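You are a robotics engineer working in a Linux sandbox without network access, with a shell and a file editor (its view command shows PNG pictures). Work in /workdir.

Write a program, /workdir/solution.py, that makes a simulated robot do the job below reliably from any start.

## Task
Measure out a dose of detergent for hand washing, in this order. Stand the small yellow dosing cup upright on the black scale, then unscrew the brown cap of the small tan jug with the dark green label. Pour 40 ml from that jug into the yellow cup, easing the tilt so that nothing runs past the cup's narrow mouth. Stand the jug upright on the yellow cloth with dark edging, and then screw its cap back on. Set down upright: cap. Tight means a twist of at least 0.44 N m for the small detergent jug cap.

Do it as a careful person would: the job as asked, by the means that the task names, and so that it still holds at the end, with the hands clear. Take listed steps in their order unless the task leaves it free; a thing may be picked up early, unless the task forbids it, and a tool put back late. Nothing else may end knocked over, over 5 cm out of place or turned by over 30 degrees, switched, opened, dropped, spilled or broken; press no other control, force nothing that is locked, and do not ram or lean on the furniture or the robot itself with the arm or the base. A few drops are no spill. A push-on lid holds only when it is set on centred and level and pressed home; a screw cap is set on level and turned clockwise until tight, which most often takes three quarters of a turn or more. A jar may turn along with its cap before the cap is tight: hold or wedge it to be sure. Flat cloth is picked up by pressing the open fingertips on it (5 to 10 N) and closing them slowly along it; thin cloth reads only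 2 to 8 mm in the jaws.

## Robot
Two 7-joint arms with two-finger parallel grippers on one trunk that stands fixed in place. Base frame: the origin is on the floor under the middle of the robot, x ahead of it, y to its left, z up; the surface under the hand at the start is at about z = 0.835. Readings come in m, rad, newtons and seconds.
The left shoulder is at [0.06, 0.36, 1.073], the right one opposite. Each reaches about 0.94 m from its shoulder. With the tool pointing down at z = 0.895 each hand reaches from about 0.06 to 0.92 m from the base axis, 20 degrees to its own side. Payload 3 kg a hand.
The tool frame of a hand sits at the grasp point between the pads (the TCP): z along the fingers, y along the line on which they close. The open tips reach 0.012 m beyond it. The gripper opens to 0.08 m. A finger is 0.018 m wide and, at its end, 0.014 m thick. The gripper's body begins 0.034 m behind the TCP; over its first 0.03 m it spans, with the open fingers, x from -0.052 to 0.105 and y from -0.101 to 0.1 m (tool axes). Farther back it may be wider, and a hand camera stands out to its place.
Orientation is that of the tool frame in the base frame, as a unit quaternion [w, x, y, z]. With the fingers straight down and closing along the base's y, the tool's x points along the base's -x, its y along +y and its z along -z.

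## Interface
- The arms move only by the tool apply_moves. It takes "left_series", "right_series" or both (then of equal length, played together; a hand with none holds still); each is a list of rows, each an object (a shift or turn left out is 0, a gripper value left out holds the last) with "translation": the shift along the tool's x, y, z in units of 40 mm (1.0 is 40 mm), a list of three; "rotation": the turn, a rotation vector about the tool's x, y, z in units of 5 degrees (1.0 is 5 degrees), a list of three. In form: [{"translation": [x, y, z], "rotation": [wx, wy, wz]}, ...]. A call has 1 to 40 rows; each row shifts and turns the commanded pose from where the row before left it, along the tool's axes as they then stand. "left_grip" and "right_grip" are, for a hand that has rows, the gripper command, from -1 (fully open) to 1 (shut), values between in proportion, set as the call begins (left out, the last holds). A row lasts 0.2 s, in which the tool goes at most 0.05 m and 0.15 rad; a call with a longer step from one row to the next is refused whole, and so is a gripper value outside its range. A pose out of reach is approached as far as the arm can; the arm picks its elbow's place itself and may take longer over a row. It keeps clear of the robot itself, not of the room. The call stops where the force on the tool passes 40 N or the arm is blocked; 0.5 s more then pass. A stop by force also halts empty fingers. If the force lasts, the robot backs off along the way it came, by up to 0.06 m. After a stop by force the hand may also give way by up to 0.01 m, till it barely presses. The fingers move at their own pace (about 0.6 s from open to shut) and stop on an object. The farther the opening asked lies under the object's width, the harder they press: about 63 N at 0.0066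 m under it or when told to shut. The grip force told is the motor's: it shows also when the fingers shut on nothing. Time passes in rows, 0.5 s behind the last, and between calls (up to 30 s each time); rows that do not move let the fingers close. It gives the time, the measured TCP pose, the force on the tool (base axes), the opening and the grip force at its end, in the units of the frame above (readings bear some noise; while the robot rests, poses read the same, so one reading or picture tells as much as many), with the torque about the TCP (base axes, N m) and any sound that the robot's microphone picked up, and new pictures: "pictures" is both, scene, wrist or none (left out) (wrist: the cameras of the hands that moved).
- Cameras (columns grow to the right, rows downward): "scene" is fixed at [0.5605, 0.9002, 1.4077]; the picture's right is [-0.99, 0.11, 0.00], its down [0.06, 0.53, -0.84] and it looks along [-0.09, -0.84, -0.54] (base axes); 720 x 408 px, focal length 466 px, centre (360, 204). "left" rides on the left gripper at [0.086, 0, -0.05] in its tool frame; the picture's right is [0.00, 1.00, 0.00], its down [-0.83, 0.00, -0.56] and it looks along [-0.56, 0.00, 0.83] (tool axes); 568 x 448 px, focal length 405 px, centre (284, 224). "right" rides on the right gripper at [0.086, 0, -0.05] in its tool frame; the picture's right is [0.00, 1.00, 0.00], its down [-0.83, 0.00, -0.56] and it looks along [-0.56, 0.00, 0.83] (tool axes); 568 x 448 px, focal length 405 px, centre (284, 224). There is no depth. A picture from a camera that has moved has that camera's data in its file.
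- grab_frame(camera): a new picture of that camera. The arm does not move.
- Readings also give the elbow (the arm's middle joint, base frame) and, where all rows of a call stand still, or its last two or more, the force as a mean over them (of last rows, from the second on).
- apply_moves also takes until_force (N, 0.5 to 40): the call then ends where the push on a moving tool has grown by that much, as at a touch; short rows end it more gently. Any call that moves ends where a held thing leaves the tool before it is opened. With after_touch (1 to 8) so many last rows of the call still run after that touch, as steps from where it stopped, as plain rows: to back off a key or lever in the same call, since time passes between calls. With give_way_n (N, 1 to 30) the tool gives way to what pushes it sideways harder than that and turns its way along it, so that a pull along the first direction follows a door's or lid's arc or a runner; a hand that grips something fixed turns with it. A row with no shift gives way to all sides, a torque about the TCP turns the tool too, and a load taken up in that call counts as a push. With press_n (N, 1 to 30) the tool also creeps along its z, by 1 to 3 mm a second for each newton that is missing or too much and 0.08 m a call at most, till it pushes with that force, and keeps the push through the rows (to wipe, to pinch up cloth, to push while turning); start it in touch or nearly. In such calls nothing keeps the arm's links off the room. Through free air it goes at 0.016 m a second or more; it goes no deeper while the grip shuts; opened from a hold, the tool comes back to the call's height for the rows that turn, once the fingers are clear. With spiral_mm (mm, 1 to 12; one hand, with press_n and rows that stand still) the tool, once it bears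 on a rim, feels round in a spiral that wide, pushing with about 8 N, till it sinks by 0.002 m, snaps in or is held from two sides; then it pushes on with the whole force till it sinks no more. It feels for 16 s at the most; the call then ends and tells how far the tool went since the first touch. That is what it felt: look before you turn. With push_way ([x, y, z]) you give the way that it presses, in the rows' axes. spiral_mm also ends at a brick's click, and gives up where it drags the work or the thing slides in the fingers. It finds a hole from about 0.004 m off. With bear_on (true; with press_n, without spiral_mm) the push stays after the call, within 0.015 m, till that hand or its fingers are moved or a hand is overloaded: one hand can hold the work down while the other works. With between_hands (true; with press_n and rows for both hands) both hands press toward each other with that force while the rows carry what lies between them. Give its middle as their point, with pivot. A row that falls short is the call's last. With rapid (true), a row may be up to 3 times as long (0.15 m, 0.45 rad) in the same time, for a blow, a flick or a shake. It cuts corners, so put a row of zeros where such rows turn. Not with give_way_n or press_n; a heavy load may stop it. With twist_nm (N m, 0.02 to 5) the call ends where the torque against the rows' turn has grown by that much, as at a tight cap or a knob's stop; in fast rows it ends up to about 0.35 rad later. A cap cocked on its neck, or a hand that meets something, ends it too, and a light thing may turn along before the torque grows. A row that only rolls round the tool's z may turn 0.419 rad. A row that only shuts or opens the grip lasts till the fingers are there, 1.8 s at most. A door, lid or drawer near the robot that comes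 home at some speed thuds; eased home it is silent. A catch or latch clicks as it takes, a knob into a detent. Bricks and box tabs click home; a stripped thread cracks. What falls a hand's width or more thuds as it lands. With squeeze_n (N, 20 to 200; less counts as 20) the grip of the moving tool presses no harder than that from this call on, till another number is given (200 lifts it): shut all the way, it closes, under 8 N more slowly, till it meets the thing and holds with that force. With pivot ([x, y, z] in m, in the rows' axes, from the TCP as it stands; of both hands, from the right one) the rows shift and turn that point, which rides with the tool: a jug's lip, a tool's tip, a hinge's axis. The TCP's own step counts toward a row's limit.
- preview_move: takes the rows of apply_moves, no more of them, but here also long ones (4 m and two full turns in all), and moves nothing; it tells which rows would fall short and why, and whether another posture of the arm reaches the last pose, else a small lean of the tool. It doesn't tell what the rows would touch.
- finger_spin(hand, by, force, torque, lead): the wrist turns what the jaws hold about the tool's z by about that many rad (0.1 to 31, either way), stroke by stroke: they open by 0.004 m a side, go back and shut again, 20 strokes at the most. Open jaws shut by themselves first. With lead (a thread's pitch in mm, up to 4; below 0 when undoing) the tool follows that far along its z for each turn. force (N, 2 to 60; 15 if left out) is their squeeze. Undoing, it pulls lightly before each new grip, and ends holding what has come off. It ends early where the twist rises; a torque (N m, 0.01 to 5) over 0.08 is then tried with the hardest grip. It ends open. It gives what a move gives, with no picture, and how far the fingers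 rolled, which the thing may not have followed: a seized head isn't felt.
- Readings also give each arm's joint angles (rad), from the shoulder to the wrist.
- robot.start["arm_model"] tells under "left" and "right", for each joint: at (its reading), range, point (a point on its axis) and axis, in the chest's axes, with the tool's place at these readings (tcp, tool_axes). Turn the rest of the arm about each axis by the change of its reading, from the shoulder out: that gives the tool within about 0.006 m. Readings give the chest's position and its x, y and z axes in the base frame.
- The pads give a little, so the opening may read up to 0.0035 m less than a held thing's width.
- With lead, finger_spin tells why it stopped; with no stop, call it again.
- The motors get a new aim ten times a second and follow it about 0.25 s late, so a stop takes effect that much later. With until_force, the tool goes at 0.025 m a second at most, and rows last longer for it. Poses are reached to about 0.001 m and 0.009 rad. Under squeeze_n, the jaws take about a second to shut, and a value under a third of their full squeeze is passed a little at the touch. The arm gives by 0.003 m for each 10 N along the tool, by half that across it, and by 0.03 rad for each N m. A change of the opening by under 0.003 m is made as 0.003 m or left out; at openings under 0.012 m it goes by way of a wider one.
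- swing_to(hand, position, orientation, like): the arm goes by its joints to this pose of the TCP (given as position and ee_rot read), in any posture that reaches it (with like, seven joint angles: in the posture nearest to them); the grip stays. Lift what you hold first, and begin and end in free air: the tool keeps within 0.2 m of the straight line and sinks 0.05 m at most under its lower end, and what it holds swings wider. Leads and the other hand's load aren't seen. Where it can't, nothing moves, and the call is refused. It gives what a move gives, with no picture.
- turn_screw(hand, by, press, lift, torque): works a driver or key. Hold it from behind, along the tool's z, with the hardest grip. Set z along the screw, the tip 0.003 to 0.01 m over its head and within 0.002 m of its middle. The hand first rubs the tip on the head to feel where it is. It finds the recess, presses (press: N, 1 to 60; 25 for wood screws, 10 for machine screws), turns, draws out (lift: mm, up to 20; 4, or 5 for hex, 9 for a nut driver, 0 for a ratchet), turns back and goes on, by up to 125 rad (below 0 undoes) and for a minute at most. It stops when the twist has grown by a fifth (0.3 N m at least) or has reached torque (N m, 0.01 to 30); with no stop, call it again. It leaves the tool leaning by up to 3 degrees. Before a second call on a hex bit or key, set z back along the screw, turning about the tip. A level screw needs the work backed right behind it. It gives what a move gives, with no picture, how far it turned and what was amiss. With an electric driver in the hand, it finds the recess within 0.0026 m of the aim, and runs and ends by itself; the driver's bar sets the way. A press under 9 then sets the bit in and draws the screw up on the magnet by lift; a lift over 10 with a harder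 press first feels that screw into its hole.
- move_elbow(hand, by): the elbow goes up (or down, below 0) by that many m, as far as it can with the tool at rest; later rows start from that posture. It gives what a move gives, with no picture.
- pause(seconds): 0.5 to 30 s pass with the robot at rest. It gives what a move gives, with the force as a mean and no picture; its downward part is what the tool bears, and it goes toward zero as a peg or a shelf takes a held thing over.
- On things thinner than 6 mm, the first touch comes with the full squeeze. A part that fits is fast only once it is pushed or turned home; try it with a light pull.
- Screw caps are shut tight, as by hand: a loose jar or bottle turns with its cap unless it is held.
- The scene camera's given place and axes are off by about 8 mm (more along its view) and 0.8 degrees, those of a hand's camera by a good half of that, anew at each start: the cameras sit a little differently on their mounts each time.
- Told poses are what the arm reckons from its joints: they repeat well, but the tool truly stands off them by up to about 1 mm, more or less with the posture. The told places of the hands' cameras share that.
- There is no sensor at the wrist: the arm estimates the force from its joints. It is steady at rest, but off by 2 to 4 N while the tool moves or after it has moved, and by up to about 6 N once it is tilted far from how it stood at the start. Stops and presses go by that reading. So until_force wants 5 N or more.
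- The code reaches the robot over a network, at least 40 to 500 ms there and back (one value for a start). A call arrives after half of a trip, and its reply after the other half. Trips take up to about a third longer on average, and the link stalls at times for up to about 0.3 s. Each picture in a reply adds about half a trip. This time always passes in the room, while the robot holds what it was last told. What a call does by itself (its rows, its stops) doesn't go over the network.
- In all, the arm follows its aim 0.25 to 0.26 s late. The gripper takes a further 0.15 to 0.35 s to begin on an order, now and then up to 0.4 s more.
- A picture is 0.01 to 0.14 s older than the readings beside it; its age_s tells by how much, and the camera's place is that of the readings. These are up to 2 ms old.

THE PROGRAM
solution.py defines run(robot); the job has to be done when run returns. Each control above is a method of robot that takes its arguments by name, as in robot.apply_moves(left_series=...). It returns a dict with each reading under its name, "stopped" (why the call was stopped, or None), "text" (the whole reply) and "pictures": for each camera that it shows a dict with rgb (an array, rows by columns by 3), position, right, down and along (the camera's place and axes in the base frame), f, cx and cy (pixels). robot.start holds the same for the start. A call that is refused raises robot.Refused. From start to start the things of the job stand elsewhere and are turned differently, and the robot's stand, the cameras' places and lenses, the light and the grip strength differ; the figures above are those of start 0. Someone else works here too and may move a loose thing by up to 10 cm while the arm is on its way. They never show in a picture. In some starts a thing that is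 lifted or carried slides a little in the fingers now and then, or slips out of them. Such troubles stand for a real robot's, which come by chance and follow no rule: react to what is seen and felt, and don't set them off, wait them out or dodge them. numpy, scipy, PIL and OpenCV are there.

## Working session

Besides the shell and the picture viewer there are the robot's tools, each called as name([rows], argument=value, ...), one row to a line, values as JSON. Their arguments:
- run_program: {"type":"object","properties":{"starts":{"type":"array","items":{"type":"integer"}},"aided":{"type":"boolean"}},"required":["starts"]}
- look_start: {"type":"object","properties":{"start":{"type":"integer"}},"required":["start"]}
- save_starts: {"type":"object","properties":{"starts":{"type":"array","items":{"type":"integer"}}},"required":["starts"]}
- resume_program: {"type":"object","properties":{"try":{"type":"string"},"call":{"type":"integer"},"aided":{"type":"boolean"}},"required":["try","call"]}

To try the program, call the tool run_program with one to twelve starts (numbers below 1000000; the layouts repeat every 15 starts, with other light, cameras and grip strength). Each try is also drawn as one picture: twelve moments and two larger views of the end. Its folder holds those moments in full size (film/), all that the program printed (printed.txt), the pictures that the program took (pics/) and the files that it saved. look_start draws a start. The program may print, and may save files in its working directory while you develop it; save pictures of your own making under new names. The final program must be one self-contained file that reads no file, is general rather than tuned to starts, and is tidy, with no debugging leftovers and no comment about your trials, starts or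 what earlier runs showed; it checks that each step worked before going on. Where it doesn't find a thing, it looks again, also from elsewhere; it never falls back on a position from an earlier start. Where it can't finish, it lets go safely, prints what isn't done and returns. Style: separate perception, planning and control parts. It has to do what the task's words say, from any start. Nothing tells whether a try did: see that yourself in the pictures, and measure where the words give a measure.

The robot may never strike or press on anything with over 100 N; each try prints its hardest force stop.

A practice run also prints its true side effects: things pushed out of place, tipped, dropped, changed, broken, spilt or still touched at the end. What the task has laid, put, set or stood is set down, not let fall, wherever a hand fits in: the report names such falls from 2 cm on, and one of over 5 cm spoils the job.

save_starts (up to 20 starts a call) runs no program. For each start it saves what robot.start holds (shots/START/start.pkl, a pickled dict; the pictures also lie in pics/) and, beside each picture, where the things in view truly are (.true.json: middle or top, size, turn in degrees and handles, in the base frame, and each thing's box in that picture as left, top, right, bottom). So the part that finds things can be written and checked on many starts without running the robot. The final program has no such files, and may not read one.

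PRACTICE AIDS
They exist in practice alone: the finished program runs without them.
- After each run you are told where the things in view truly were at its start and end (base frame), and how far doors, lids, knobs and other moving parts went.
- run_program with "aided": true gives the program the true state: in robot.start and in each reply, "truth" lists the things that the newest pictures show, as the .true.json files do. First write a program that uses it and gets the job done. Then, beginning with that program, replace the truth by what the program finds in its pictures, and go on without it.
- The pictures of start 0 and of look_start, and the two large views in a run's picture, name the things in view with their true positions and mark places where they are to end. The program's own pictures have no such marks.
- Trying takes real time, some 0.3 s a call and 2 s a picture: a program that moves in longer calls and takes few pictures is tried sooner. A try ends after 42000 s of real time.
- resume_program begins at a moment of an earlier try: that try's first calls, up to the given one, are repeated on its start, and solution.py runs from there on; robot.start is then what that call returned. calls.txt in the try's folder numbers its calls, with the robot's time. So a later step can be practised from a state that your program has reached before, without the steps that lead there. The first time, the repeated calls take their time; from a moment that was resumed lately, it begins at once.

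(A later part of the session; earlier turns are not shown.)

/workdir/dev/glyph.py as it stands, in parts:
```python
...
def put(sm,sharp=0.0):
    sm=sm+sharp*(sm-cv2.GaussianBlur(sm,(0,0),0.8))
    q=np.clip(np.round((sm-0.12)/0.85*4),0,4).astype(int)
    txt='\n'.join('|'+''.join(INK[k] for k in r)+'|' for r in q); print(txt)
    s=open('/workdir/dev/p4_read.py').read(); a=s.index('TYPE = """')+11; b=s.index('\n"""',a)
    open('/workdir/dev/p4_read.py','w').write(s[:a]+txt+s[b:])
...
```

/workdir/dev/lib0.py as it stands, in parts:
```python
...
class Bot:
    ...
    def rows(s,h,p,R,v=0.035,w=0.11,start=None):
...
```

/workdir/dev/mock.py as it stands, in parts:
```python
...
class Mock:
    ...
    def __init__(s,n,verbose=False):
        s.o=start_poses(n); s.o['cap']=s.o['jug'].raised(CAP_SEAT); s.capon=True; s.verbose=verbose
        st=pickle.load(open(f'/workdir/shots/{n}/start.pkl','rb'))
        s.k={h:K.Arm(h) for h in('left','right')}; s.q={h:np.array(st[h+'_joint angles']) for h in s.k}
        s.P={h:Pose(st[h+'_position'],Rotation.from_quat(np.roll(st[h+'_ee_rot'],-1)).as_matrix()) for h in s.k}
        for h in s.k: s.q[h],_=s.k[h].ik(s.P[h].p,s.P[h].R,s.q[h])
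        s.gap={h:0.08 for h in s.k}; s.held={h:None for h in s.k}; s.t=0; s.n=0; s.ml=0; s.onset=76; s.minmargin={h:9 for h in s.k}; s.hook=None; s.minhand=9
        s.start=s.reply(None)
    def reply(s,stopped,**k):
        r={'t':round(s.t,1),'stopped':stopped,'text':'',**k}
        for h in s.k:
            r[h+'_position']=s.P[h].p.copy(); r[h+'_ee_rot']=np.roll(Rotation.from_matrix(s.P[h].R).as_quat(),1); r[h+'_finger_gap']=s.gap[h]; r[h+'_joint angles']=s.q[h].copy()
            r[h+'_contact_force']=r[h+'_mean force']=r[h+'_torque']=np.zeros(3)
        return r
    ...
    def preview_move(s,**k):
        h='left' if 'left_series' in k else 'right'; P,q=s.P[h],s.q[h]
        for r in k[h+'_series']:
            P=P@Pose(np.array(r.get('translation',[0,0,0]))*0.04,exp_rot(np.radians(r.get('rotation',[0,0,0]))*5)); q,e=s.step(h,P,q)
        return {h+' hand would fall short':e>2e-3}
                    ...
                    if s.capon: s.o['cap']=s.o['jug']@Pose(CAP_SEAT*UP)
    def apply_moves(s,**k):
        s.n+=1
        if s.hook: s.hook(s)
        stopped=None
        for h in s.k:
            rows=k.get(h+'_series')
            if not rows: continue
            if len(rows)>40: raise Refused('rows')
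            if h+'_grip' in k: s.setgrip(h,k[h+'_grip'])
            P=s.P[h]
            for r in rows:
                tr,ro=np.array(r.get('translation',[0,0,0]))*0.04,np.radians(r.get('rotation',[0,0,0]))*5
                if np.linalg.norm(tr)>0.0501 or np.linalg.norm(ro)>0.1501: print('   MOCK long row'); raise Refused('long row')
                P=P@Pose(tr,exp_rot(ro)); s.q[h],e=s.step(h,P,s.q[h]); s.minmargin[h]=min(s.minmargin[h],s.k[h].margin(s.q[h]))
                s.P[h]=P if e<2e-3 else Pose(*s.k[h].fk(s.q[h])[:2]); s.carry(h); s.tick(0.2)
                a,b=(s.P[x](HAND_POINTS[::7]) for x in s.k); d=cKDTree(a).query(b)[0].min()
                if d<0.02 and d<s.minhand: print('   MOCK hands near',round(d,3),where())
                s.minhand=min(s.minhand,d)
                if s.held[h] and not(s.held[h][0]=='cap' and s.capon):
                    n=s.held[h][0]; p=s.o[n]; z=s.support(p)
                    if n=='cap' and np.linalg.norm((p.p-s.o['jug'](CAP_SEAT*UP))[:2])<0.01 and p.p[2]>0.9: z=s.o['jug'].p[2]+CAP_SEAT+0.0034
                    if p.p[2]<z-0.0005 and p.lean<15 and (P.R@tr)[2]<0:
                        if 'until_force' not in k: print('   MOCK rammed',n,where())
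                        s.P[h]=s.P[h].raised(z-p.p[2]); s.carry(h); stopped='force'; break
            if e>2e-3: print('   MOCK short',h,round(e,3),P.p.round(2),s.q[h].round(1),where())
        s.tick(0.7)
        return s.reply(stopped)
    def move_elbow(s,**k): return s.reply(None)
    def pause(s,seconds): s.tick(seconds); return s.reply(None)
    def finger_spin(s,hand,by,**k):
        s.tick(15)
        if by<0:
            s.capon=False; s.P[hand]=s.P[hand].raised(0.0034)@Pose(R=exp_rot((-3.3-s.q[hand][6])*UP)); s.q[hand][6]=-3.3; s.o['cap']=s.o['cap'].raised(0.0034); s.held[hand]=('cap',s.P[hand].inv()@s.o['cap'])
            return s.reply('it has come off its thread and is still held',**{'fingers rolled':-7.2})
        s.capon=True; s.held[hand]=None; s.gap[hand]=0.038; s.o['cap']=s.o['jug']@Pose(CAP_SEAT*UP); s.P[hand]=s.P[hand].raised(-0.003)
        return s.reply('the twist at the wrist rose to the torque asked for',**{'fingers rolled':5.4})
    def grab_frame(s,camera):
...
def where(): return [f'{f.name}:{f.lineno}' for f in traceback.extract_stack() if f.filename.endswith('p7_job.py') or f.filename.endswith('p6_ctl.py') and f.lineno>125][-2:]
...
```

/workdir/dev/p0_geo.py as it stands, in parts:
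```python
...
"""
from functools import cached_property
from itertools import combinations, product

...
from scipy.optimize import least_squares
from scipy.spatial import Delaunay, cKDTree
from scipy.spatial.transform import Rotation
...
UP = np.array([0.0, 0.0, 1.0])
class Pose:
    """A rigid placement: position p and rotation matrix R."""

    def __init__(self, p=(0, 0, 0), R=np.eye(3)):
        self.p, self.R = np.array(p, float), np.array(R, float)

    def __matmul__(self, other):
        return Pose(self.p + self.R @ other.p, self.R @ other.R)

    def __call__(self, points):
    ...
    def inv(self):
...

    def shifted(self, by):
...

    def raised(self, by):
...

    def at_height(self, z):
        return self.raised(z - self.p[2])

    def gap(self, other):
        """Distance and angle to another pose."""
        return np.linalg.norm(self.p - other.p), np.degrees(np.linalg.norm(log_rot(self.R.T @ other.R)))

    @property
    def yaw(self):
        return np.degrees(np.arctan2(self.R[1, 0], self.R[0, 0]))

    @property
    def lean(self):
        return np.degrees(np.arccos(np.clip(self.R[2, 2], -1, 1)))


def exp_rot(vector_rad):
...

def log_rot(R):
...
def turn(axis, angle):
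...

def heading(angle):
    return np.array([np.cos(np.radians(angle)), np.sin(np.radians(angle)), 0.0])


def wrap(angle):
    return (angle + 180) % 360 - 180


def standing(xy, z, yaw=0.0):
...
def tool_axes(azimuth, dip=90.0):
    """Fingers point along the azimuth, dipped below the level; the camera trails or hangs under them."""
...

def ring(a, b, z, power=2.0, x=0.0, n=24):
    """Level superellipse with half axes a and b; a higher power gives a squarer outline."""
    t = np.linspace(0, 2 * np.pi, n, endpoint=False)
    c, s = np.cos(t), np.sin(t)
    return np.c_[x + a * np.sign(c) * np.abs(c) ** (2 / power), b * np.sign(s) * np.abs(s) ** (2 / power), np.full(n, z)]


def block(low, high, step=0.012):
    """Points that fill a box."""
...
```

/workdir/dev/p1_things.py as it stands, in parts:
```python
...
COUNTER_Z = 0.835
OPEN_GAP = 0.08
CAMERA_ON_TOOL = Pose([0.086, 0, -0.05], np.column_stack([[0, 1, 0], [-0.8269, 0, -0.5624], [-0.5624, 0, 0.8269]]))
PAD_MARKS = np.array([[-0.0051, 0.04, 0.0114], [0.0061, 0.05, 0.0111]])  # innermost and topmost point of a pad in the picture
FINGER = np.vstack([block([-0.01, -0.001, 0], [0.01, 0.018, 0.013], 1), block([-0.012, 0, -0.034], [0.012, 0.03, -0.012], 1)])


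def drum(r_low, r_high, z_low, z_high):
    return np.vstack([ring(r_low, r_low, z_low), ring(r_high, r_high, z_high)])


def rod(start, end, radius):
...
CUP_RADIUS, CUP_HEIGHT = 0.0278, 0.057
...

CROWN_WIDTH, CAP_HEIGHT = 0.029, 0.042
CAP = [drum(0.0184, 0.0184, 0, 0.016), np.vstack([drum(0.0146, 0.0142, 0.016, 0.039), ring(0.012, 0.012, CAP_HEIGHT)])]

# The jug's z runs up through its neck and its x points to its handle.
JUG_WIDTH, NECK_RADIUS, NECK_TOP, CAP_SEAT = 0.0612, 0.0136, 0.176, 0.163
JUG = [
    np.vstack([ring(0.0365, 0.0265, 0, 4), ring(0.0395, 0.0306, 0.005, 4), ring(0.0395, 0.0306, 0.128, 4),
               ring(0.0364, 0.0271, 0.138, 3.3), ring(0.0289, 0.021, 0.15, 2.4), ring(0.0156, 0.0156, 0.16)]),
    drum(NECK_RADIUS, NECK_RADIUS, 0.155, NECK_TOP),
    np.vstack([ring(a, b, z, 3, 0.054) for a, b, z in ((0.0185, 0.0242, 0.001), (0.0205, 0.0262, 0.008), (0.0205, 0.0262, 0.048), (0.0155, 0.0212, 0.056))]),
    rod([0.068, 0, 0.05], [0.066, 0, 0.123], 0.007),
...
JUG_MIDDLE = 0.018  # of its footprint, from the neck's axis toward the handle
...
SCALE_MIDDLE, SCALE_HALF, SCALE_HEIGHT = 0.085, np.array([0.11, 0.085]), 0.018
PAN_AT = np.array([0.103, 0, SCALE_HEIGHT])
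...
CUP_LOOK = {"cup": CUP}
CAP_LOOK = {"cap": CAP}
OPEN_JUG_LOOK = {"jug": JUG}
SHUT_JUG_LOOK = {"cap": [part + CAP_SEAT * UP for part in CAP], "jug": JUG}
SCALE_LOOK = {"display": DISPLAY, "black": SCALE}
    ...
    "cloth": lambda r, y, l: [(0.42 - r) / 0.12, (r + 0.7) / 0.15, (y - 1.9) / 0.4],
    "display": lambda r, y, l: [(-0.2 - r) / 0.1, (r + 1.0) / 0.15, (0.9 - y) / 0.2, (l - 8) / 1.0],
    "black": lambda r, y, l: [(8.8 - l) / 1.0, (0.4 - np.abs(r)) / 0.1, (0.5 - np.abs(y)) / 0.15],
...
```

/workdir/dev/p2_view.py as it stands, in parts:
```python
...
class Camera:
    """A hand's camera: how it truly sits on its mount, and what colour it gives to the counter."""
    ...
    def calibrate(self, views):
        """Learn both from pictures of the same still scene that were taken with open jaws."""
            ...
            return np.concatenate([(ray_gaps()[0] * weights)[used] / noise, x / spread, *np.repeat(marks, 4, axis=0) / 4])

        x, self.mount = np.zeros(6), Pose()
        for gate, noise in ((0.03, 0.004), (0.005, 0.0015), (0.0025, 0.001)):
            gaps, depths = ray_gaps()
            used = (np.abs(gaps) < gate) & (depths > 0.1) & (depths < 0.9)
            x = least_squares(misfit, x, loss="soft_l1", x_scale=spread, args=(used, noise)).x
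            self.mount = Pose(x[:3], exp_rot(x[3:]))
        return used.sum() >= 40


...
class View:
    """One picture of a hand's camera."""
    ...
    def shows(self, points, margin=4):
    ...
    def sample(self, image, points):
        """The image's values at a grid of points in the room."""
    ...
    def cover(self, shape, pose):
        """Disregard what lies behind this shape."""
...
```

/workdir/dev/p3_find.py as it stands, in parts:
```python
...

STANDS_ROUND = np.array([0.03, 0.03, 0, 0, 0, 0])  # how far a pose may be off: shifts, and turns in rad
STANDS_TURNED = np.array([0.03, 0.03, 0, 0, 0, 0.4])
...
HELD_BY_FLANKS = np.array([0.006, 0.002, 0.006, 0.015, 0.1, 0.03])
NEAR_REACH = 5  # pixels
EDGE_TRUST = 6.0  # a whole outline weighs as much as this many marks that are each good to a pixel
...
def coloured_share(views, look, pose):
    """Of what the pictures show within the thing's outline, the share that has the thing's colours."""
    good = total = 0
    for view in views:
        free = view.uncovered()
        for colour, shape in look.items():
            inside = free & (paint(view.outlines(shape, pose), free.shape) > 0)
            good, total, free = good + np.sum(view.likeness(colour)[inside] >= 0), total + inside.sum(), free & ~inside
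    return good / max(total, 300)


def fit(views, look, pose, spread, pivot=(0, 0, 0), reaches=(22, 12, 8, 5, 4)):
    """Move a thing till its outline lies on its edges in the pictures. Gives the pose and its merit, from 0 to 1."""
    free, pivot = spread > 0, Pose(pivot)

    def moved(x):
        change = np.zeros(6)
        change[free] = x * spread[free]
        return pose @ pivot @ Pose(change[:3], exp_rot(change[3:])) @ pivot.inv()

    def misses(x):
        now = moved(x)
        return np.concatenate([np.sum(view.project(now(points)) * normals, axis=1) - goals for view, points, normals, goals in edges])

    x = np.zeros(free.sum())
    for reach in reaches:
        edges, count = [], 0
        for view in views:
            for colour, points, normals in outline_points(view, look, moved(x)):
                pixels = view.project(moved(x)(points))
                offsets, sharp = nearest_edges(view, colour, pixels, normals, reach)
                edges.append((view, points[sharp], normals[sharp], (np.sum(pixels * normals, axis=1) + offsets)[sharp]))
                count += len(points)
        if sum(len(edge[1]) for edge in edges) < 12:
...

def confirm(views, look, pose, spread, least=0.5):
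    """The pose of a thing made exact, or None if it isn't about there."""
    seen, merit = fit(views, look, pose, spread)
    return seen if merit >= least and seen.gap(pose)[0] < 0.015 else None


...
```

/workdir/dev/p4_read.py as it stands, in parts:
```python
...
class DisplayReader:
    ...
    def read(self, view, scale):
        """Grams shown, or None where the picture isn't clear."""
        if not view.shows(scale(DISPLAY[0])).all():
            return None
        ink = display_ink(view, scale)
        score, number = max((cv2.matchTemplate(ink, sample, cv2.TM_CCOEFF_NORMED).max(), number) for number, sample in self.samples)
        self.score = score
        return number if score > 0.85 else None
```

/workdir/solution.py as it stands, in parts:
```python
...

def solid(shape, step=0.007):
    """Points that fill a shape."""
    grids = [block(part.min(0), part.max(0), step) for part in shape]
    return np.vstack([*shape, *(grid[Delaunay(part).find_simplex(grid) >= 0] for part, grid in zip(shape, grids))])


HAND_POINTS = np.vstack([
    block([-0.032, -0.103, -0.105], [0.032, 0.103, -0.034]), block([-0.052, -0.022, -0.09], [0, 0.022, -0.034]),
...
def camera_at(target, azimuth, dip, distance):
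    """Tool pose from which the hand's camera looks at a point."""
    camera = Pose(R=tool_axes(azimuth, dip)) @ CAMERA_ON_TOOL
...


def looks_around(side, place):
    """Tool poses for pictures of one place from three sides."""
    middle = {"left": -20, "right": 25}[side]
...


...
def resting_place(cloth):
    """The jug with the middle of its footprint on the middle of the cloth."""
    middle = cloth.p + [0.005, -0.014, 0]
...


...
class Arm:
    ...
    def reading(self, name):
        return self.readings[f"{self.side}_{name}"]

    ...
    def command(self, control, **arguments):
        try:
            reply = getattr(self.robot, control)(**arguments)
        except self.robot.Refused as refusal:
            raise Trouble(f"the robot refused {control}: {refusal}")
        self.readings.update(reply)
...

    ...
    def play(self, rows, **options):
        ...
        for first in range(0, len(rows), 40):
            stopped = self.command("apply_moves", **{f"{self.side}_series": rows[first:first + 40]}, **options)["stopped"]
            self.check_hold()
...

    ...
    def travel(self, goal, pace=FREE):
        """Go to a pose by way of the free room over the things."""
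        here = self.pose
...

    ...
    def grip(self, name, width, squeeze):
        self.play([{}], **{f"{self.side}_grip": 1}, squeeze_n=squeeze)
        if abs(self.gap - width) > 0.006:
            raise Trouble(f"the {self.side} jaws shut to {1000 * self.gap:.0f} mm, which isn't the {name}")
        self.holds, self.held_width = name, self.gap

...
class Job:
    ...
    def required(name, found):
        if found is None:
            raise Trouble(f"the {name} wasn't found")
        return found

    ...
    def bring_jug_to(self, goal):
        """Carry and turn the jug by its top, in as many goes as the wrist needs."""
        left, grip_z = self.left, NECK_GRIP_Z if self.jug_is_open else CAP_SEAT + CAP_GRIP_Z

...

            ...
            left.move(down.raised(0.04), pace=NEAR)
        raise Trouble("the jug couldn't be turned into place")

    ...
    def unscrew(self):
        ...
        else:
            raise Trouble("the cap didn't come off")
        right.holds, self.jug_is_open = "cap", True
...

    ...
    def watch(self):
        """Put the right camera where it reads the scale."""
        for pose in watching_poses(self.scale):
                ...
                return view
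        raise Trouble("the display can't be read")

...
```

View /workdir/view/a.png

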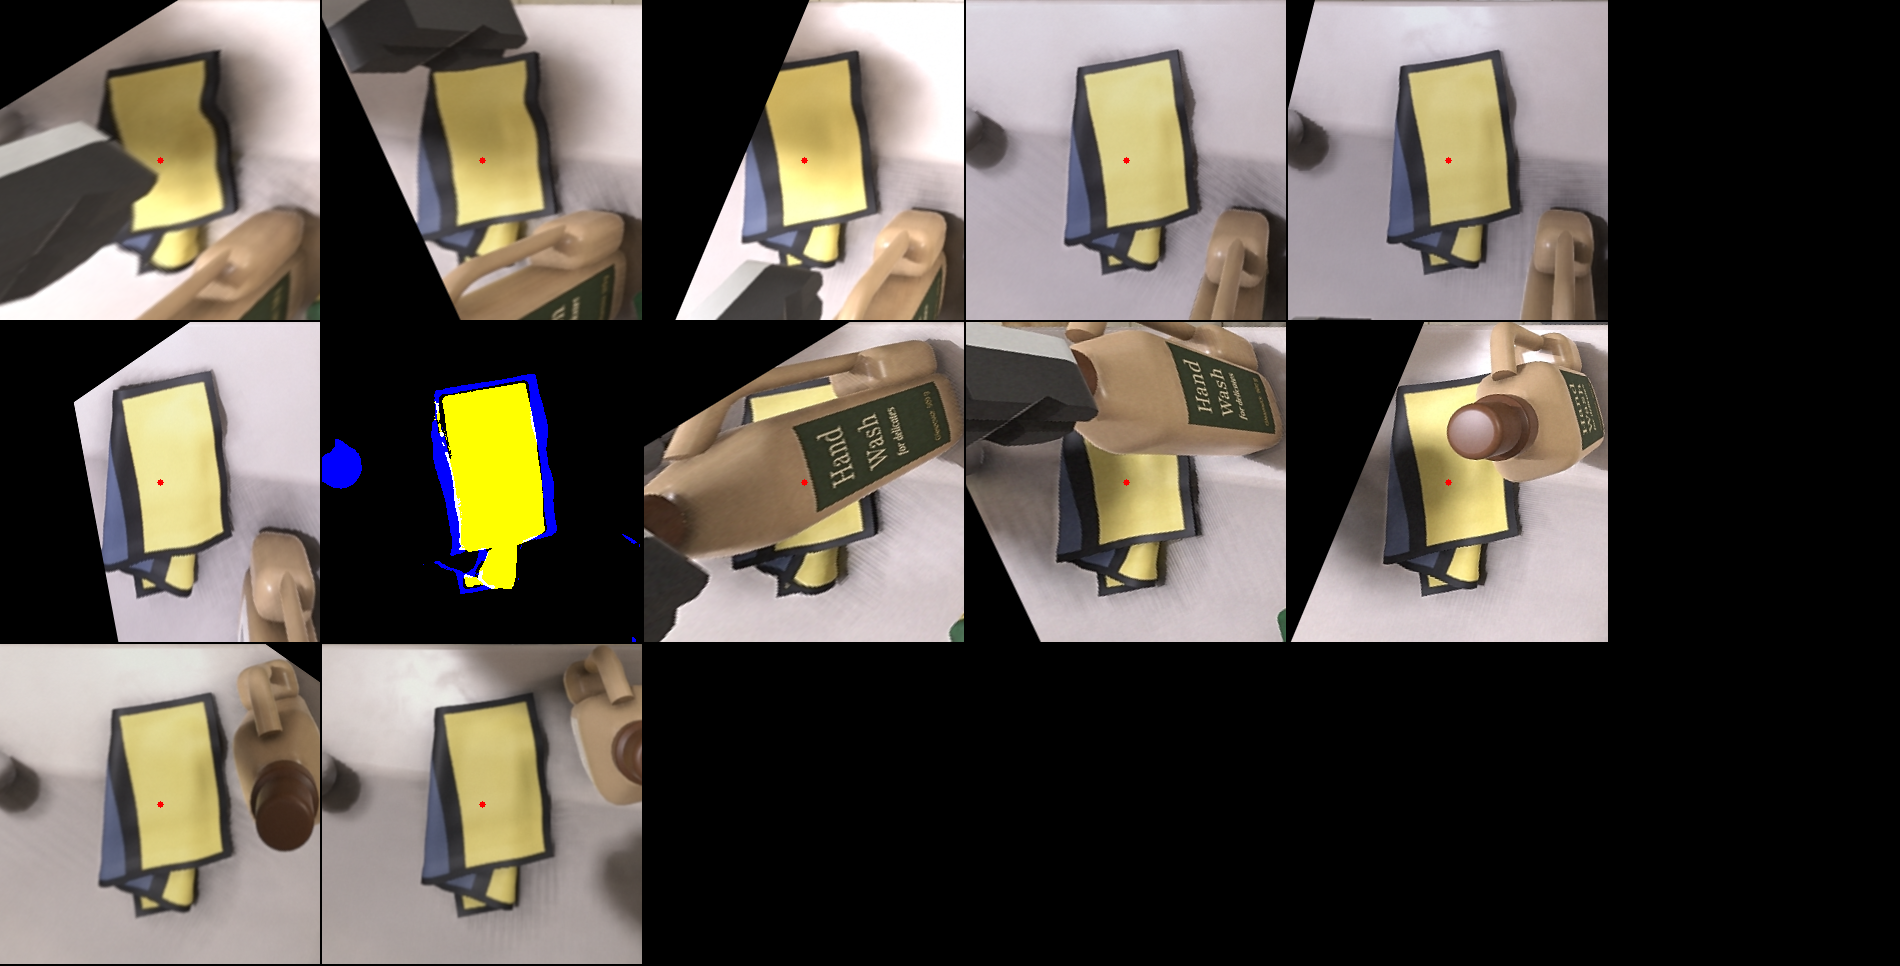

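```bash
cd /workdir/dev; python3 - <<'E'
s=open('p0_geo.py').read()
s=s.replace('''from functools import cached_property
''','''from collections import namedtuple
from contextlib import suppress
from functools import cached_property
''').replace("import Delaunay, cKDTree","import Delaunay, cKDTree")
s=s.replace('''def heading(angle):''','''def swing_between(a, b):
    """The least turn, as a vector in rad, that takes one direction into another."""
    axis = np.cross(a, b)
    return axis / max(np.linalg.norm(axis), 1e-9) * np.arctan2(np.linalg.norm(axis), np.dot(a, b))


def heading(angle):''')
s=s.replace('''def wrap(angle):''','''def bearing(vector):
    return np.degrees(np.arctan2(vector[1], vector[0]))


def wrap(angle):''')
s=s.replace('''        return np.degrees(np.arctan2(self.R[1, 0], self.R[0, 0]))''','''        return bearing(self.R[:, 0])''')
s=s.replace('''    @property
    def yaw(self):''','''    def apart(self, other):
        """Distance to another pose as seen from above."""
        return np.linalg.norm(self.p[:2] - other.p[:2])

    @property
    def yaw(self):''')
s=s.replace('''def ring(a, b''','''def tool_angles(tool):
    """Azimuth and dip of a tool whose jaws close along a level line."""
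    return bearing(tool.R[:, 1]) - 90, 90 + np.degrees(np.arctan2(tool.R[2, 0], -tool.R[2, 2]))


def ring(a, b''')
s+='''

def solid(shape, step=0.007):
    """Points that fill a list of convex point sets."""
    grids = [block(part.min(0), part.max(0), step) for part in shape]
    return np.vstack([*shape, *(grid[Delaunay(part).find_simplex(grid) >= 0] for part, grid in zip(shape, grids))])
'''
open('p0_geo.py','w').write(s)

s=open('p1_things.py').read()
s=s.replace('''FINGER = np.vstack([block([-0.01, -0.001, 0], [0.01, 0.018, 0.013], 1), block([-0.012, 0, -0.034], [0.012, 0.03, -0.012], 1)])
''','''FINGER = np.vstack([block([-0.01, -0.001, 0], [0.01, 0.018, 0.013], 1), block([-0.012, 0, -0.034], [0.012, 0.03, -0.012], 1)])
OPEN_FINGERS = np.vstack([block([-0.009, 0.04 * side, -0.034], [0.009, 0.058 * side, 0.012]) for side in (-1, 1)])
HAND = np.vstack([
    block([-0.032, -0.103, -0.105], [0.032, 0.103, -0.034]), block([-0.052, -0.022, -0.09], [0, 0.022, -0.034]),
    block([0.06, -0.02, -0.085], [0.11, 0.02, -0.034]), block([-0.05, -0.05, -0.26], [0.05, 0.05, -0.105], 0.02), OPEN_FINGERS,
])
''').replace("OPEN_GAP = 0.08\n","")
s=s.replace("CROWN_WIDTH, CAP_HEIGHT = 0.029, 0.042\n","CAP_HEIGHT = 0.042\n")
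s=s.replace("JUG_WIDTH, NECK_RADIUS, NECK_TOP, CAP_SEAT = 0.0612, 0.0136, 0.176, 0.163","NECK_RADIUS, NECK_TOP, CAP_SEAT = 0.0136, 0.176, 0.163")
s=s.replace('''    "display": lambda''','''    "lining": lambda r, y, l: [(0.2 - r) / 0.1, (-0.7 - y) / 0.2, (11.5 - l) / 1.0],
    "display": lambda''')
s+='''
# A grip: how far above the thing's foot it is, what the jaws may read on it, and their squeeze in N.
Grip = namedtuple("Grip", "z narrowest widest squeeze")
CUP_GRIP = Grip(0.043, 0.046, 0.059, 20)
CAP_GRIP = Grip(0.032, 0.024, 0.04, 200)
SHUT_JUG_GRIP = CAP_GRIP._replace(z=CAP_SEAT + CAP_GRIP.z)
OPEN_JUG_GRIP = Grip(0.174, 0.022, 0.04, 200)
FLANK_GRIP = Grip(0.103, 0.055, 0.066, 200)


class Thing:
    """A loose thing, and where it was last seen or felt. While a hand holds it, its pose rides with that hand."""

    def __init__(self, name, look, grip=None, side_lean=None):
        """A round thing is given the lean that it has when it lies on its side."""
        self.name, self.look, self.grip = name, look, grip
        self.is_round = side_lean is not None
        self.rests = [self.resting_at(lean) for lean in ((0, side_lean, 180) if self.is_round else (0,))]
        self.holder, self.in_holder, self.located = None, None, False

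    @property
    def shape(self):
        return sum(self.look.values(), [])

    def resting_at(self, lean):
        """The thing on the level z = 0; if it leans, with its middle over the origin."""
        R = turn([0, 1, 0], lean)
        points = np.vstack(self.shape) @ R.T
        return Pose([-points[:, 0].mean(), 0, -points[:, 2].min()], R) if lean else Pose()

    @property
    def pose(self):
        return self.holder.pose @ self.in_holder if self.holder else self.in_holder

    @pose.setter
    def pose(self, pose):
        self.in_holder = self.holder.pose.inv() @ pose if self.holder else pose

    def pass_to(self, holder):
        pose, self.holder = self.pose, holder
        self.pose = pose
'''
open('p1_things.py','w').write(s)

s=open('p2_view.py').read()
s=s.replace("        return used.sum() >= 40\n","")
open('p2_view.py','w').write(s)

s=open('p3_find.py').read()
a=s.index("STANDS_ROUND ="); b=s.index("NEAR_REACH =")
s=s[:a]+'''# How far a pose may be off: shifts, and turns in rad. IN_JAWS is in the tool's axes, the others in the base's.
STANDS_ROUND = np.array([0.03, 0.03, 0, 0, 0, 0])
STANDS_TURNED = np.array([0.03, 0.03, 0, 0, 0, 0.4])
STANDS_LEANING = np.array([0.03, 0.03, 0.002, 0.08, 0.08, 0.4])
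LIES_ANYHOW = np.array([0.03, 0.03, 0.012, 0.2, 0.2, 0.4])
SITS_ON_NECK = np.array([0.006, 0.006, 0.008, 0.1, 0.1, 0])
IN_JAWS = np.array([0.006, 0.002, 0.006, 0.02, 0.1, 0.02])
LEAST_MERIT = 0.5
'''+s[b:]
s=s.replace('''def fit(views, look, pose, spread, pivot=(0, 0, 0), reaches=(22, 12, 8, 5, 4)):''','''def fit(views, look, pose, spread, pivot=None):''')
s=s.replace("free, pivot = spread > 0, Pose(pivot)","free, pivot = spread > 0, pivot or Pose(pose.p)")
s=s.replace("return pose @ pivot @ Pose(change[:3], exp_rot(change[3:])) @ pivot.inv()","return pivot @ Pose(change[:3], exp_rot(change[3:])) @ pivot.inv() @ pose")
s=s.replace("for reach in reaches:","for reach in (22, 12, 8, 5, 4):")
a=s.index("def confirm(")
s=s[:a]+'''def confirm(views, look, pose, spread, pivot=None):
    """The pose of a thing made exact, or None if it isn't about there."""
    seen, merit = fit(views, look, pose, spread, pivot)
    return seen if merit >= LEAST_MERIT and seen.gap(pose)[0] < 0.02 else None


def level_spread(thing, pose):
    """How a thing can be moved over a level without a change in how it rests."""
    return STANDS_ROUND if thing.is_round and abs(pose.R[2, 2]) > 0.95 else STANDS_TURNED


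def probe_score(views, look, rest, places, yaws, within=1.0):
    """For each place and yaw, how well points inside the thing fall on its colours."""
    score = np.zeros((len(places), len(yaws)))
    for colour, shape in look.items():
        probes = rest(np.vstack([part.mean(0) + share * (part - part.mean(0))[::step] for part in shape
                                 for share, step in ((0.85, 1 + len(part) // 12), (0.45, 1 + len(part) // 7))]))
        probes = probes[np.hypot(probes[:, 0], probes[:, 1]) < within]
        for view in views if len(probes) else []:
            likeness = view.likeness(colour)
            for k, yaw in enumerate(yaws):
                score[:, k] += view.sample(likeness, places[:, None] + probes @ turn(UP, yaw).T).mean(1)
    return score


def likely_poses(views, thing, rest, level, around, radius):
    """The few poses within a square about a place in which a thing that rests so would best match the colours."""
    steps = np.arange(-radius, radius + 1e-6, 0.006)
    places = np.array([[around[0] + a, around[1] + b, level] for a in steps for b in steps])
    score = probe_score(views, thing.look, rest, places, [0], within=0.024)[:, 0]
    yaws = np.arange(0, 360, 10) if level_spread(thing, rest) is STANDS_TURNED else np.zeros(1)
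    found = []
    while len(found) < 6 and score.max() > 0:
        distance = np.linalg.norm(places - places[score.argmax()], axis=1)
        near = places[distance < 0.02]
        turned = probe_score(views, thing.look, rest, near, yaws)
        for _ in yaws[:2]:
            i, k = np.unravel_index(turned.argmax(), turned.shape)
            found.append((turned[i, k], standing(near[i], level, yaws[k]) @ rest))
            turned[:, np.abs(wrap(yaws - yaws[k])) < 45] = -np.inf
        score[distance < 0.03] = 0
    found.sort(key=lambda item: -item[0])
    return [pose for value, pose in found[:3] if value > 0.5 * found[0][0]]


def find(views, thing, around, radius):
    """Pose of a thing within a square about a place, or None. It may lie flat on counter or scale, or lean on something."""
    fits = [fit(views, thing.look, pose, level_spread(thing, pose))
            for rest, level in product(thing.rests, (COUNTER_Z, COUNTER_Z + SCALE_HEIGHT))
            for pose in likely_poses(views, thing, rest, level, around, radius)]
    fits.sort(key=lambda result: -result[1])
    leaning = [fit(views, thing.look, pose, LIES_ANYHOW) for pose, _ in fits[:3]]
    fits += [(pose, 0.9 * merit) for pose, merit in leaning]
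    pose, merit = max(fits, key=lambda result: result[1], default=(None, 0))
    return pose if merit >= LEAST_MERIT else None


def find_cloth(views, around, radius):
    """The middle of the folded cloth and the points that it covers, or None."""
    step = 0.003
    steps = np.arange(-radius, radius, step)
    grid = np.stack(np.meshgrid(around[0] + steps, around[1] + steps, [COUNTER_Z + 0.01], indexing="ij"), -1)[:, :, 0]
    yellow, black, lining = (np.array([view.sample(view.likeness(colour), grid) for view in views])
                             for colour in ("cloth", "black", "lining"))
    yellow, dark = yellow.max(0) > 0.3, np.maximum(black, lining).max(0) > 0.3
    count, labels = cv2.connectedComponents(cv2.morphologyEx(yellow.astype(np.uint8), cv2.MORPH_OPEN, np.ones((3, 3))))
    for face in sorted((labels == k for k in range(1, count)), key=np.sum, reverse=True):
        off_face = step * cv2.distanceTransform((~face).astype(np.uint8), cv2.DIST_L2, 3)
        if face.sum() * step**2 > 0.005 and dark[~face & (off_face < 0.008)].mean() > 0.35:
            points = grid[(yellow | dark) & (off_face < 0.04)]
            return Pose(points.mean(0)), points
    return None
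'''
open('p3_find.py','w').write(s)

s=open('p4_read.py').read()
s=s.replace("        self.score = score\n","").replace("score > 0.85","score > 0.8")
open('p4_read.py','w').write(s)
E
cat > p5_plan.py <<'E'


# ============================================================================ planning

SHOULDERS = {"left": np.array([0.06, 0.36, 1.073]), "right": np.array([0.06, -0.36, 1.073])}
PARKED = {"left": Pose([0.42, 0.58, 1.2], tool_axes(0)), "right": Pose([0.42, -0.2, 1.22], tool_axes(0))}
AZIMUTHS = {"left": (-190, 75), "right": (-55, 235)}  # how far each wrist turns a downward tool
EASY_AZIMUTH = {"left": -15, "right": 25}
CLEAR_Z = COUNTER_Z + 0.26  # a hand above this passes over the jug, even with the cup in its jaws

# Pictures that cover the counter in front of the arms: point looked at, azimuth, dip, distance.
OVERVIEW = {
    "right": [((0.55, 0.05, 0.88), -35, 98, 0.42), ((0.56, 0.11, 0.92), 10, 103, 0.42),
              ((0.53, 0.16, 0.89), 40, 85, 0.44), ((0.50, 0.28, 0.84), 65, 94, 0.42)],
    "left": [((0.53, 0.36, 0.84), 45, 90, 0.43), ((0.53, 0.42, 0.84), 0, 100, 0.44), ((0.53, 0.32, 0.84), -35, 88, 0.48),
             ((0.56, 0.16, 0.93), -60, 100, 0.42), ((0.56, 0.18, 0.93), -5, 105, 0.42)],
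}
WORKSPACE = (0.55, 0.28), 0.38  # middle and half width
SEARCH_PLACES = [(0.55, 0.25), (0.55, 0.05), (0.55, 0.45)]

SIDE_GRIP = Pose([-0.0175, 0, FLANK_GRIP.z], tool_axes(0, 20))  # on the jug's flanks, from the side without the handle

# The jug's yaw at each of its stations, and the heading of the pour from the handle's.
OPENING_YAW, WAITING_YAW, POURING_YAW, RESTING_YAW, POUR_HEADING = -85, -75, -110, -70, 55
POUR_POINT = 0.013 * heading(POUR_HEADING) + 0.157 * UP  # where the stream leaves the jug
JUG_POINTS = solid(JUG)


# ---------------------------------------------------------------------------- where to look from

def camera_at(target, azimuth, dip, distance):
    """Tool pose from which the hand's camera looks at a point."""
    camera = Pose(R=tool_axes(azimuth, dip)) @ CAMERA_ON_TOOL
    return Pose(np.asarray(target) - distance * camera.R[:, 2] - camera.p, tool_axes(azimuth, dip))


def looks_around(side, place):
    """Tool poses for pictures of one place from three sides."""
    target = [place[0], place[1], COUNTER_Z + 0.06]
    return [camera_at(target, EASY_AZIMUTH[side] + offset, dip, 0.37) for offset, dip in ((50, 92), (0, 108), (-50, 92))]


def watching_poses(scale):
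    """Tool poses from which the right camera sees display, cup and jug at once; the closest come first."""
    target = scale([0.05, 0.02, 0.075])
    return [camera_at(target, *choice) for choice in ((85, 62, 0.32), (90, 55, 0.34), (75, 66, 0.35))]


# ---------------------------------------------------------------------------- where things go

def beside_scale(scale, ahead, left, yaw=0.0):
    return standing(scale([SCALE_MIDDLE + ahead, left, 0]), COUNTER_Z, yaw)


def opening_place(scale, cloth_points):
    """Where the jug stands for opening: in both hands' reach, between the scale and the cloth."""
    cloth = cKDTree(cloth_points[:, :2])
    wanted = beside_scale(scale, -0.05, -0.25, OPENING_YAW)
    places = [wanted.shifted([dx, dy, 0]) for dx, dy in product(np.arange(-0.01, 0.051, 0.01), np.arange(-0.05, 0.041, 0.01))]
    return min(places, key=lambda place: place.apart(wanted) + 5 * max(0, 0.1 - cloth.query(place.p[:2])[0]))


def cap_place(scale):
    return beside_scale(scale, 0.025, -0.22)


def waiting_place(scale):
    """Where the jug hangs ready for pouring."""
    return beside_scale(scale, -0.05, 0.18, WAITING_YAW)


def resting_place(cloth):
    """The jug with the middle of its footprint on the middle of the cloth."""
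    return standing(cloth.p - JUG_MIDDLE * heading(RESTING_YAW), cloth.p[2], RESTING_YAW)


def stands_at(pose, place, within=0.02):
    return pose.apart(place) < within and pose.lean < 10


# ---------------------------------------------------------------------------- how to grip, carry and put down

class Room:
    """Where a hand has room: over the front of the counter, clear of the things on it and of the clutter round them."""

    def __init__(self, scale, cloth, things):
        self.into_scale = beside_scale(scale, 0, 0, scale.yaw).inv()
        self.right_end = self.into_scale(cloth.p)[1] - 0.14
        self.things = cKDTree(np.vstack([thing.pose(solid(thing.shape)) for thing in things] + [np.zeros((1, 3))]))

    def crowding(self, *tools):
        """A cost that sets in as the open hand comes near anything, and is 9 or more where it touches."""
        points = np.vstack([tool(HAND) for tool in tools])
        x, y, z = self.into_scale(points).T
        gaps_and_margins = [
            (self.things.query(points, distance_upper_bound=0.035)[0], 0.035),
            (np.max([np.abs(x) - SCALE_HALF[0], np.abs(y) - SCALE_HALF[1], z - SCALE_HEIGHT], axis=0), 0.004),
            (z, 0.002),
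            (SCALE_HALF[0] + 0.135 - x, 0.035),  # bottles and a wall cabinet at the back
            (np.maximum(SCALE_HALF[0] + 0.015 - x, z - 0.036), 0.008),  # low things in front of those
            (np.maximum(y - self.right_end, z - 0.16), 0.02),  # a spray can beyond the cloth
        ]
        return sum(9 * max(0, 1 - gaps.min() / margin) ** 2 for gaps, margin in gaps_and_margins)

    def is_open_between(self, start, goal):
        """Whether the hand can go straight from one pose to the other without more crowding than at the ends."""
        between = [start.shifted(share * (goal.p - start.p)) for share in np.linspace(0.1, 0.9, 9)]
        return start.gap(goal)[1] < 10 and self.crowding(*between) < self.crowding(start, goal) + 1


def backed_off(tool, distance):
    return tool @ Pose([0, 0, -distance])


def at_clear_height(tool):
    return tool.raised(max(0, CLEAR_Z - tool(HAND)[:, 2].min()))


def on_axis(pose, height, azimuth, held=Pose(R=tool_axes(0))):
    """Tool pose that puts the TCP, or the foot of what is held, on a thing's axis and in line with it."""
    R = exp_rot(swing_between(tool_axes(azimuth) @ held.R[:, 2], pose.R[:, 2])) @ tool_axes(azimuth)
    return Pose(pose(height * UP) - R @ held.p, R)


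def righting_dip(thing, in_hand):
    """The dip at which a held thing stands as near upright as the counter lets the hand go, and the lean that is left."""
    ups = np.array([tool_axes(0, dip)[2] for dip in range(180)])
    room = (HAND @ ups.T).min(0) - (in_hand(np.vstack(thing.shape)) @ ups.T).min(0)
    leans = np.where(room > 0.003, np.degrees(np.arccos(np.clip(ups @ in_hand.R[:, 2], -1, 1))), 180)
    return leans.argmin(), leans.min()


def plan_pick(thing, side, room):
    """Tool pose that grips the cup or the cap, however it lies, so that it can then be stood up best."""
    low, high = AZIMUTHS[side]
    axis, pose = thing.pose.R[:, 2], thing.pose
    if abs(axis[2]) > 0.95:
        azimuths = range(low + 10, high + 1, 15)
    else:
        azimuths = [a for a in bearing(axis) + np.arange(-360, 361, 180) if low <= a <= high]
    points = pose(np.vstack(thing.shape))
    grip_point = pose.p + (thing.grip.z if axis[2] > -0.95 else np.ptp(points[:, 2]) - thing.grip.z) * axis

    def gripping(azimuth, dip):
        tool = Pose(grip_point, tool_axes(azimuth, dip))
        return tool.raised(max(0, points[:, 2].min() + 0.003 - tool(OPEN_FINGERS)[:, 2].min()))

    def cost(choice):
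        tool = gripping(*choice)
        crowding = room.crowding(*(backed_off(tool, distance) for distance in (0, 0.05, 0.11)))
        lean = righting_dip(thing, tool.inv() @ pose)[1]
        return crowding + lean / 10 + abs(choice[1] - 90) / 40 + abs(choice[0] - EASY_AZIMUTH[side]) / 200

    return gripping(*min(product(azimuths, range(66, 133, 4 if len(azimuths) < 4 else 12)), key=cost))


def plan_put(thing, place, side, room):
    """Tool pose that sets the held cup or cap on a place."""
    dip = righting_dip(thing, thing.in_holder)[0]
    low, high = AZIMUTHS[side]
    now = (low + high) / 2 + wrap(tool_angles(thing.holder.pose)[0] - (low + high) / 2)
    if dip > 110:  # the arm tips the fingers that far only outward and to its side
        now = bearing(place.p - SHOULDERS[side]) + {"left": -125, "right": 125}[side]
    elif dip < 75 or not low <= now <= high:
        now = EASY_AZIMUTH[side]

    def putting(azimuth):
        held = Pose(R=tool_axes(azimuth, dip)) @ thing.in_holder
        return Pose(place.p - [*held.p[:2], held(np.vstack(thing.shape))[:, 2].min()], tool_axes(azimuth, dip))

    def cost(azimuth):
        return room.crowding(putting(azimuth), backed_off(putting(azimuth), 0.07)) + abs(azimuth - now) / 40

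    return putting(min([now, *range(low, high, 15)], key=cost))


def jug_swing(azimuth, wanted):
    """Of a wanted turn of the jug, either way round, the part that the left wrist can make from this azimuth."""
    low, high = AZIMUTHS["left"]
    azimuth = (low + high) / 2 + wrap(azimuth - (low + high) / 2)
    swings = [np.clip(azimuth + way, low, high) - azimuth for way in (wrap(wanted), wrap(wanted) - np.copysign(360, wrap(wanted)))]
    return min(swings, key=lambda swing: abs(wrap(wanted - swing)))


def plan_top_grip(jug, goal, room):
    """Tool pose that takes the jug by its top so that the wrist can then turn it to its goal."""
    def cost(azimuth):
        wanted = goal.yaw - jug.pose.yaw
        swing = jug_swing(azimuth, wanted)
        strain = abs(swing) + max(abs(azimuth + 45), abs(azimuth + swing + 45))
        return room.crowding(on_axis(jug.pose, jug.grip.z, azimuth)) + abs(wrap(wanted - swing)) / 15 + strain / 200

    return on_axis(jug.pose, jug.grip.z, min(range(-170, 71, 10), key=cost))


def approach_along(grip):
    """The poses to look from on the way to a grip, and those of the last stretch."""
    return [backed_off(grip, 0.11), backed_off(grip, 0.04)], [backed_off(grip, 0.036), grip]


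def approach_flanks(jug):
    """The same for the grip on the jug's flanks."""
    grip = jug @ SIDE_GRIP
    high = jug @ Pose(SIDE_GRIP.p + [-0.09, 0, 0.17], tool_axes(0, 65))
    return [high], [backed_off(grip, 0.07).raised(0.01), backed_off(grip, 0.04), grip]


def flanks_are_open(jug, room):
    return abs(wrap(jug.yaw + 90)) < 35 and room.crowding(*approach_flanks(jug)[1]) < 9


def jug_route(start, goal, cup):
    """Poses of the upright jug that lead to above a goal: low over the counter, and past the cup in front of it."""
    z = COUNTER_Z + 0.052
    lane = [standing([cup.p[0] - 0.084, np.clip(end.p[1], cup.p[1] - 0.25, cup.p[1] + 0.12)], z, -90) for end in (start, goal)]
    return [standing(start.p, z, start.yaw), *(lane if start.apart(goal) > 0.05 else []), standing(goal.p, z, goal.yaw)]


def pouring_tool(tilt, cup, scale, jug_in_hand):
    """Tool pose for a tilt of the jug: it swings in from its waiting place, and pours into the cup from as low as is safe."""
    share = eased(min(tilt / Dosing.FIRST_TILT, 1))
    yaw = WAITING_YAW + share * (POURING_YAW - WAITING_YAW)
    R = turn(np.cross(UP, heading(yaw + POUR_HEADING)), tilt) @ turn(UP, yaw)
    jug = Pose(share * cup.p + (1 - share) * waiting_place(scale)(POUR_POINT) - R @ POUR_POINT, R)
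    tool = jug @ jug_in_hand.inv()
    points = np.vstack([jug(JUG_POINTS), tool(HAND)])
    off_cup = np.linalg.norm(points[:, :2] - cup.p[:2], axis=1) - CUP_RADIUS - 0.01
    off_scale = np.max(np.abs(scale.inv()(points)[:, :2] - [SCALE_MIDDLE, 0]) - SCALE_HALF, axis=1) - 0.01
    floor = np.max([np.full(len(points), COUNTER_Z + 0.018), cup.p[2] + CUP_HEIGHT + 0.016 - np.maximum(off_cup, 0) * 2,
                    COUNTER_Z + SCALE_HEIGHT + 0.023 - np.maximum(off_scale, 0)], axis=0)
    return tool.raised(np.max(floor - points[:, 2]))


def eased(share):
    return share**2 * (3 - 2 * share)


def rows_between(start, goal, pace, roll_near=0.0):
    """Rows for apply_moves along a straight line. The tool rolls the way round that comes nearest to roll_near, in rad."""
    relative = start.R.T @ goal.R
    swing = swing_between(UP, relative[:, 2])
    roll = np.radians(Pose(R=exp_rot(-swing) @ relative).yaw)
    roll += 2 * np.pi * np.round((roll_near - roll) / (2 * np.pi))
    count = max(np.linalg.norm(goal.p - start.p) / pace.step, np.degrees(np.hypot(np.linalg.norm(swing), roll)) / pace.angle, 1)
    shares = eased(np.linspace(0, 1, int(np.ceil(1.5 * count)) + 1)) if pace.eased else np.linspace(0, 1, int(np.ceil(count)) + 1)
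    poses = [Pose(start.p + s * (goal.p - start.p), start.R @ exp_rot(s * swing) @ exp_rot(s * roll * UP)) for s in shares]
    steps = [a.inv() @ b for a, b in zip(poses, poses[1:])]
    return [{"translation": (s.p / 0.04).tolist(), "rotation": (np.degrees(log_rot(s.R)) / 5).tolist()} for s in steps]


# ---------------------------------------------------------------------------- how far to tilt

class Dosing:
    """Chooses the jug's next tilt from the weights read so far, in grams."""

    FIRST_TILT, LAST_TILT, EASE_BACK = 50.0, 100.0, 6.0

    def __init__(self, dose, empty):
        self.dose, self.empty = dose, empty
        self.tilt, self.poured, self.gain = self.FIRST_TILT, 0, 0.0

    def is_plausible(self, weight):
        """A leap in the weight is a misread display, a touch or a gush: each calls for a halt."""
        return weight is not None and -2 <= weight - self.empty - self.poured <= 9

    def note(self, weight):
        poured = weight - self.empty
        self.gain, self.poured = 0.5 * self.gain + 0.5 * max(poured - self.poured, 0), poured

    def note_halt(self, weight):
        """Take the weight at rest; the pour is to go on from a little short of where it was."""
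        self.poured, self.gain, self.tilt = weight - self.empty, 0.0, max(self.tilt - 2, self.FIRST_TILT)

    @property
    def is_enough(self):
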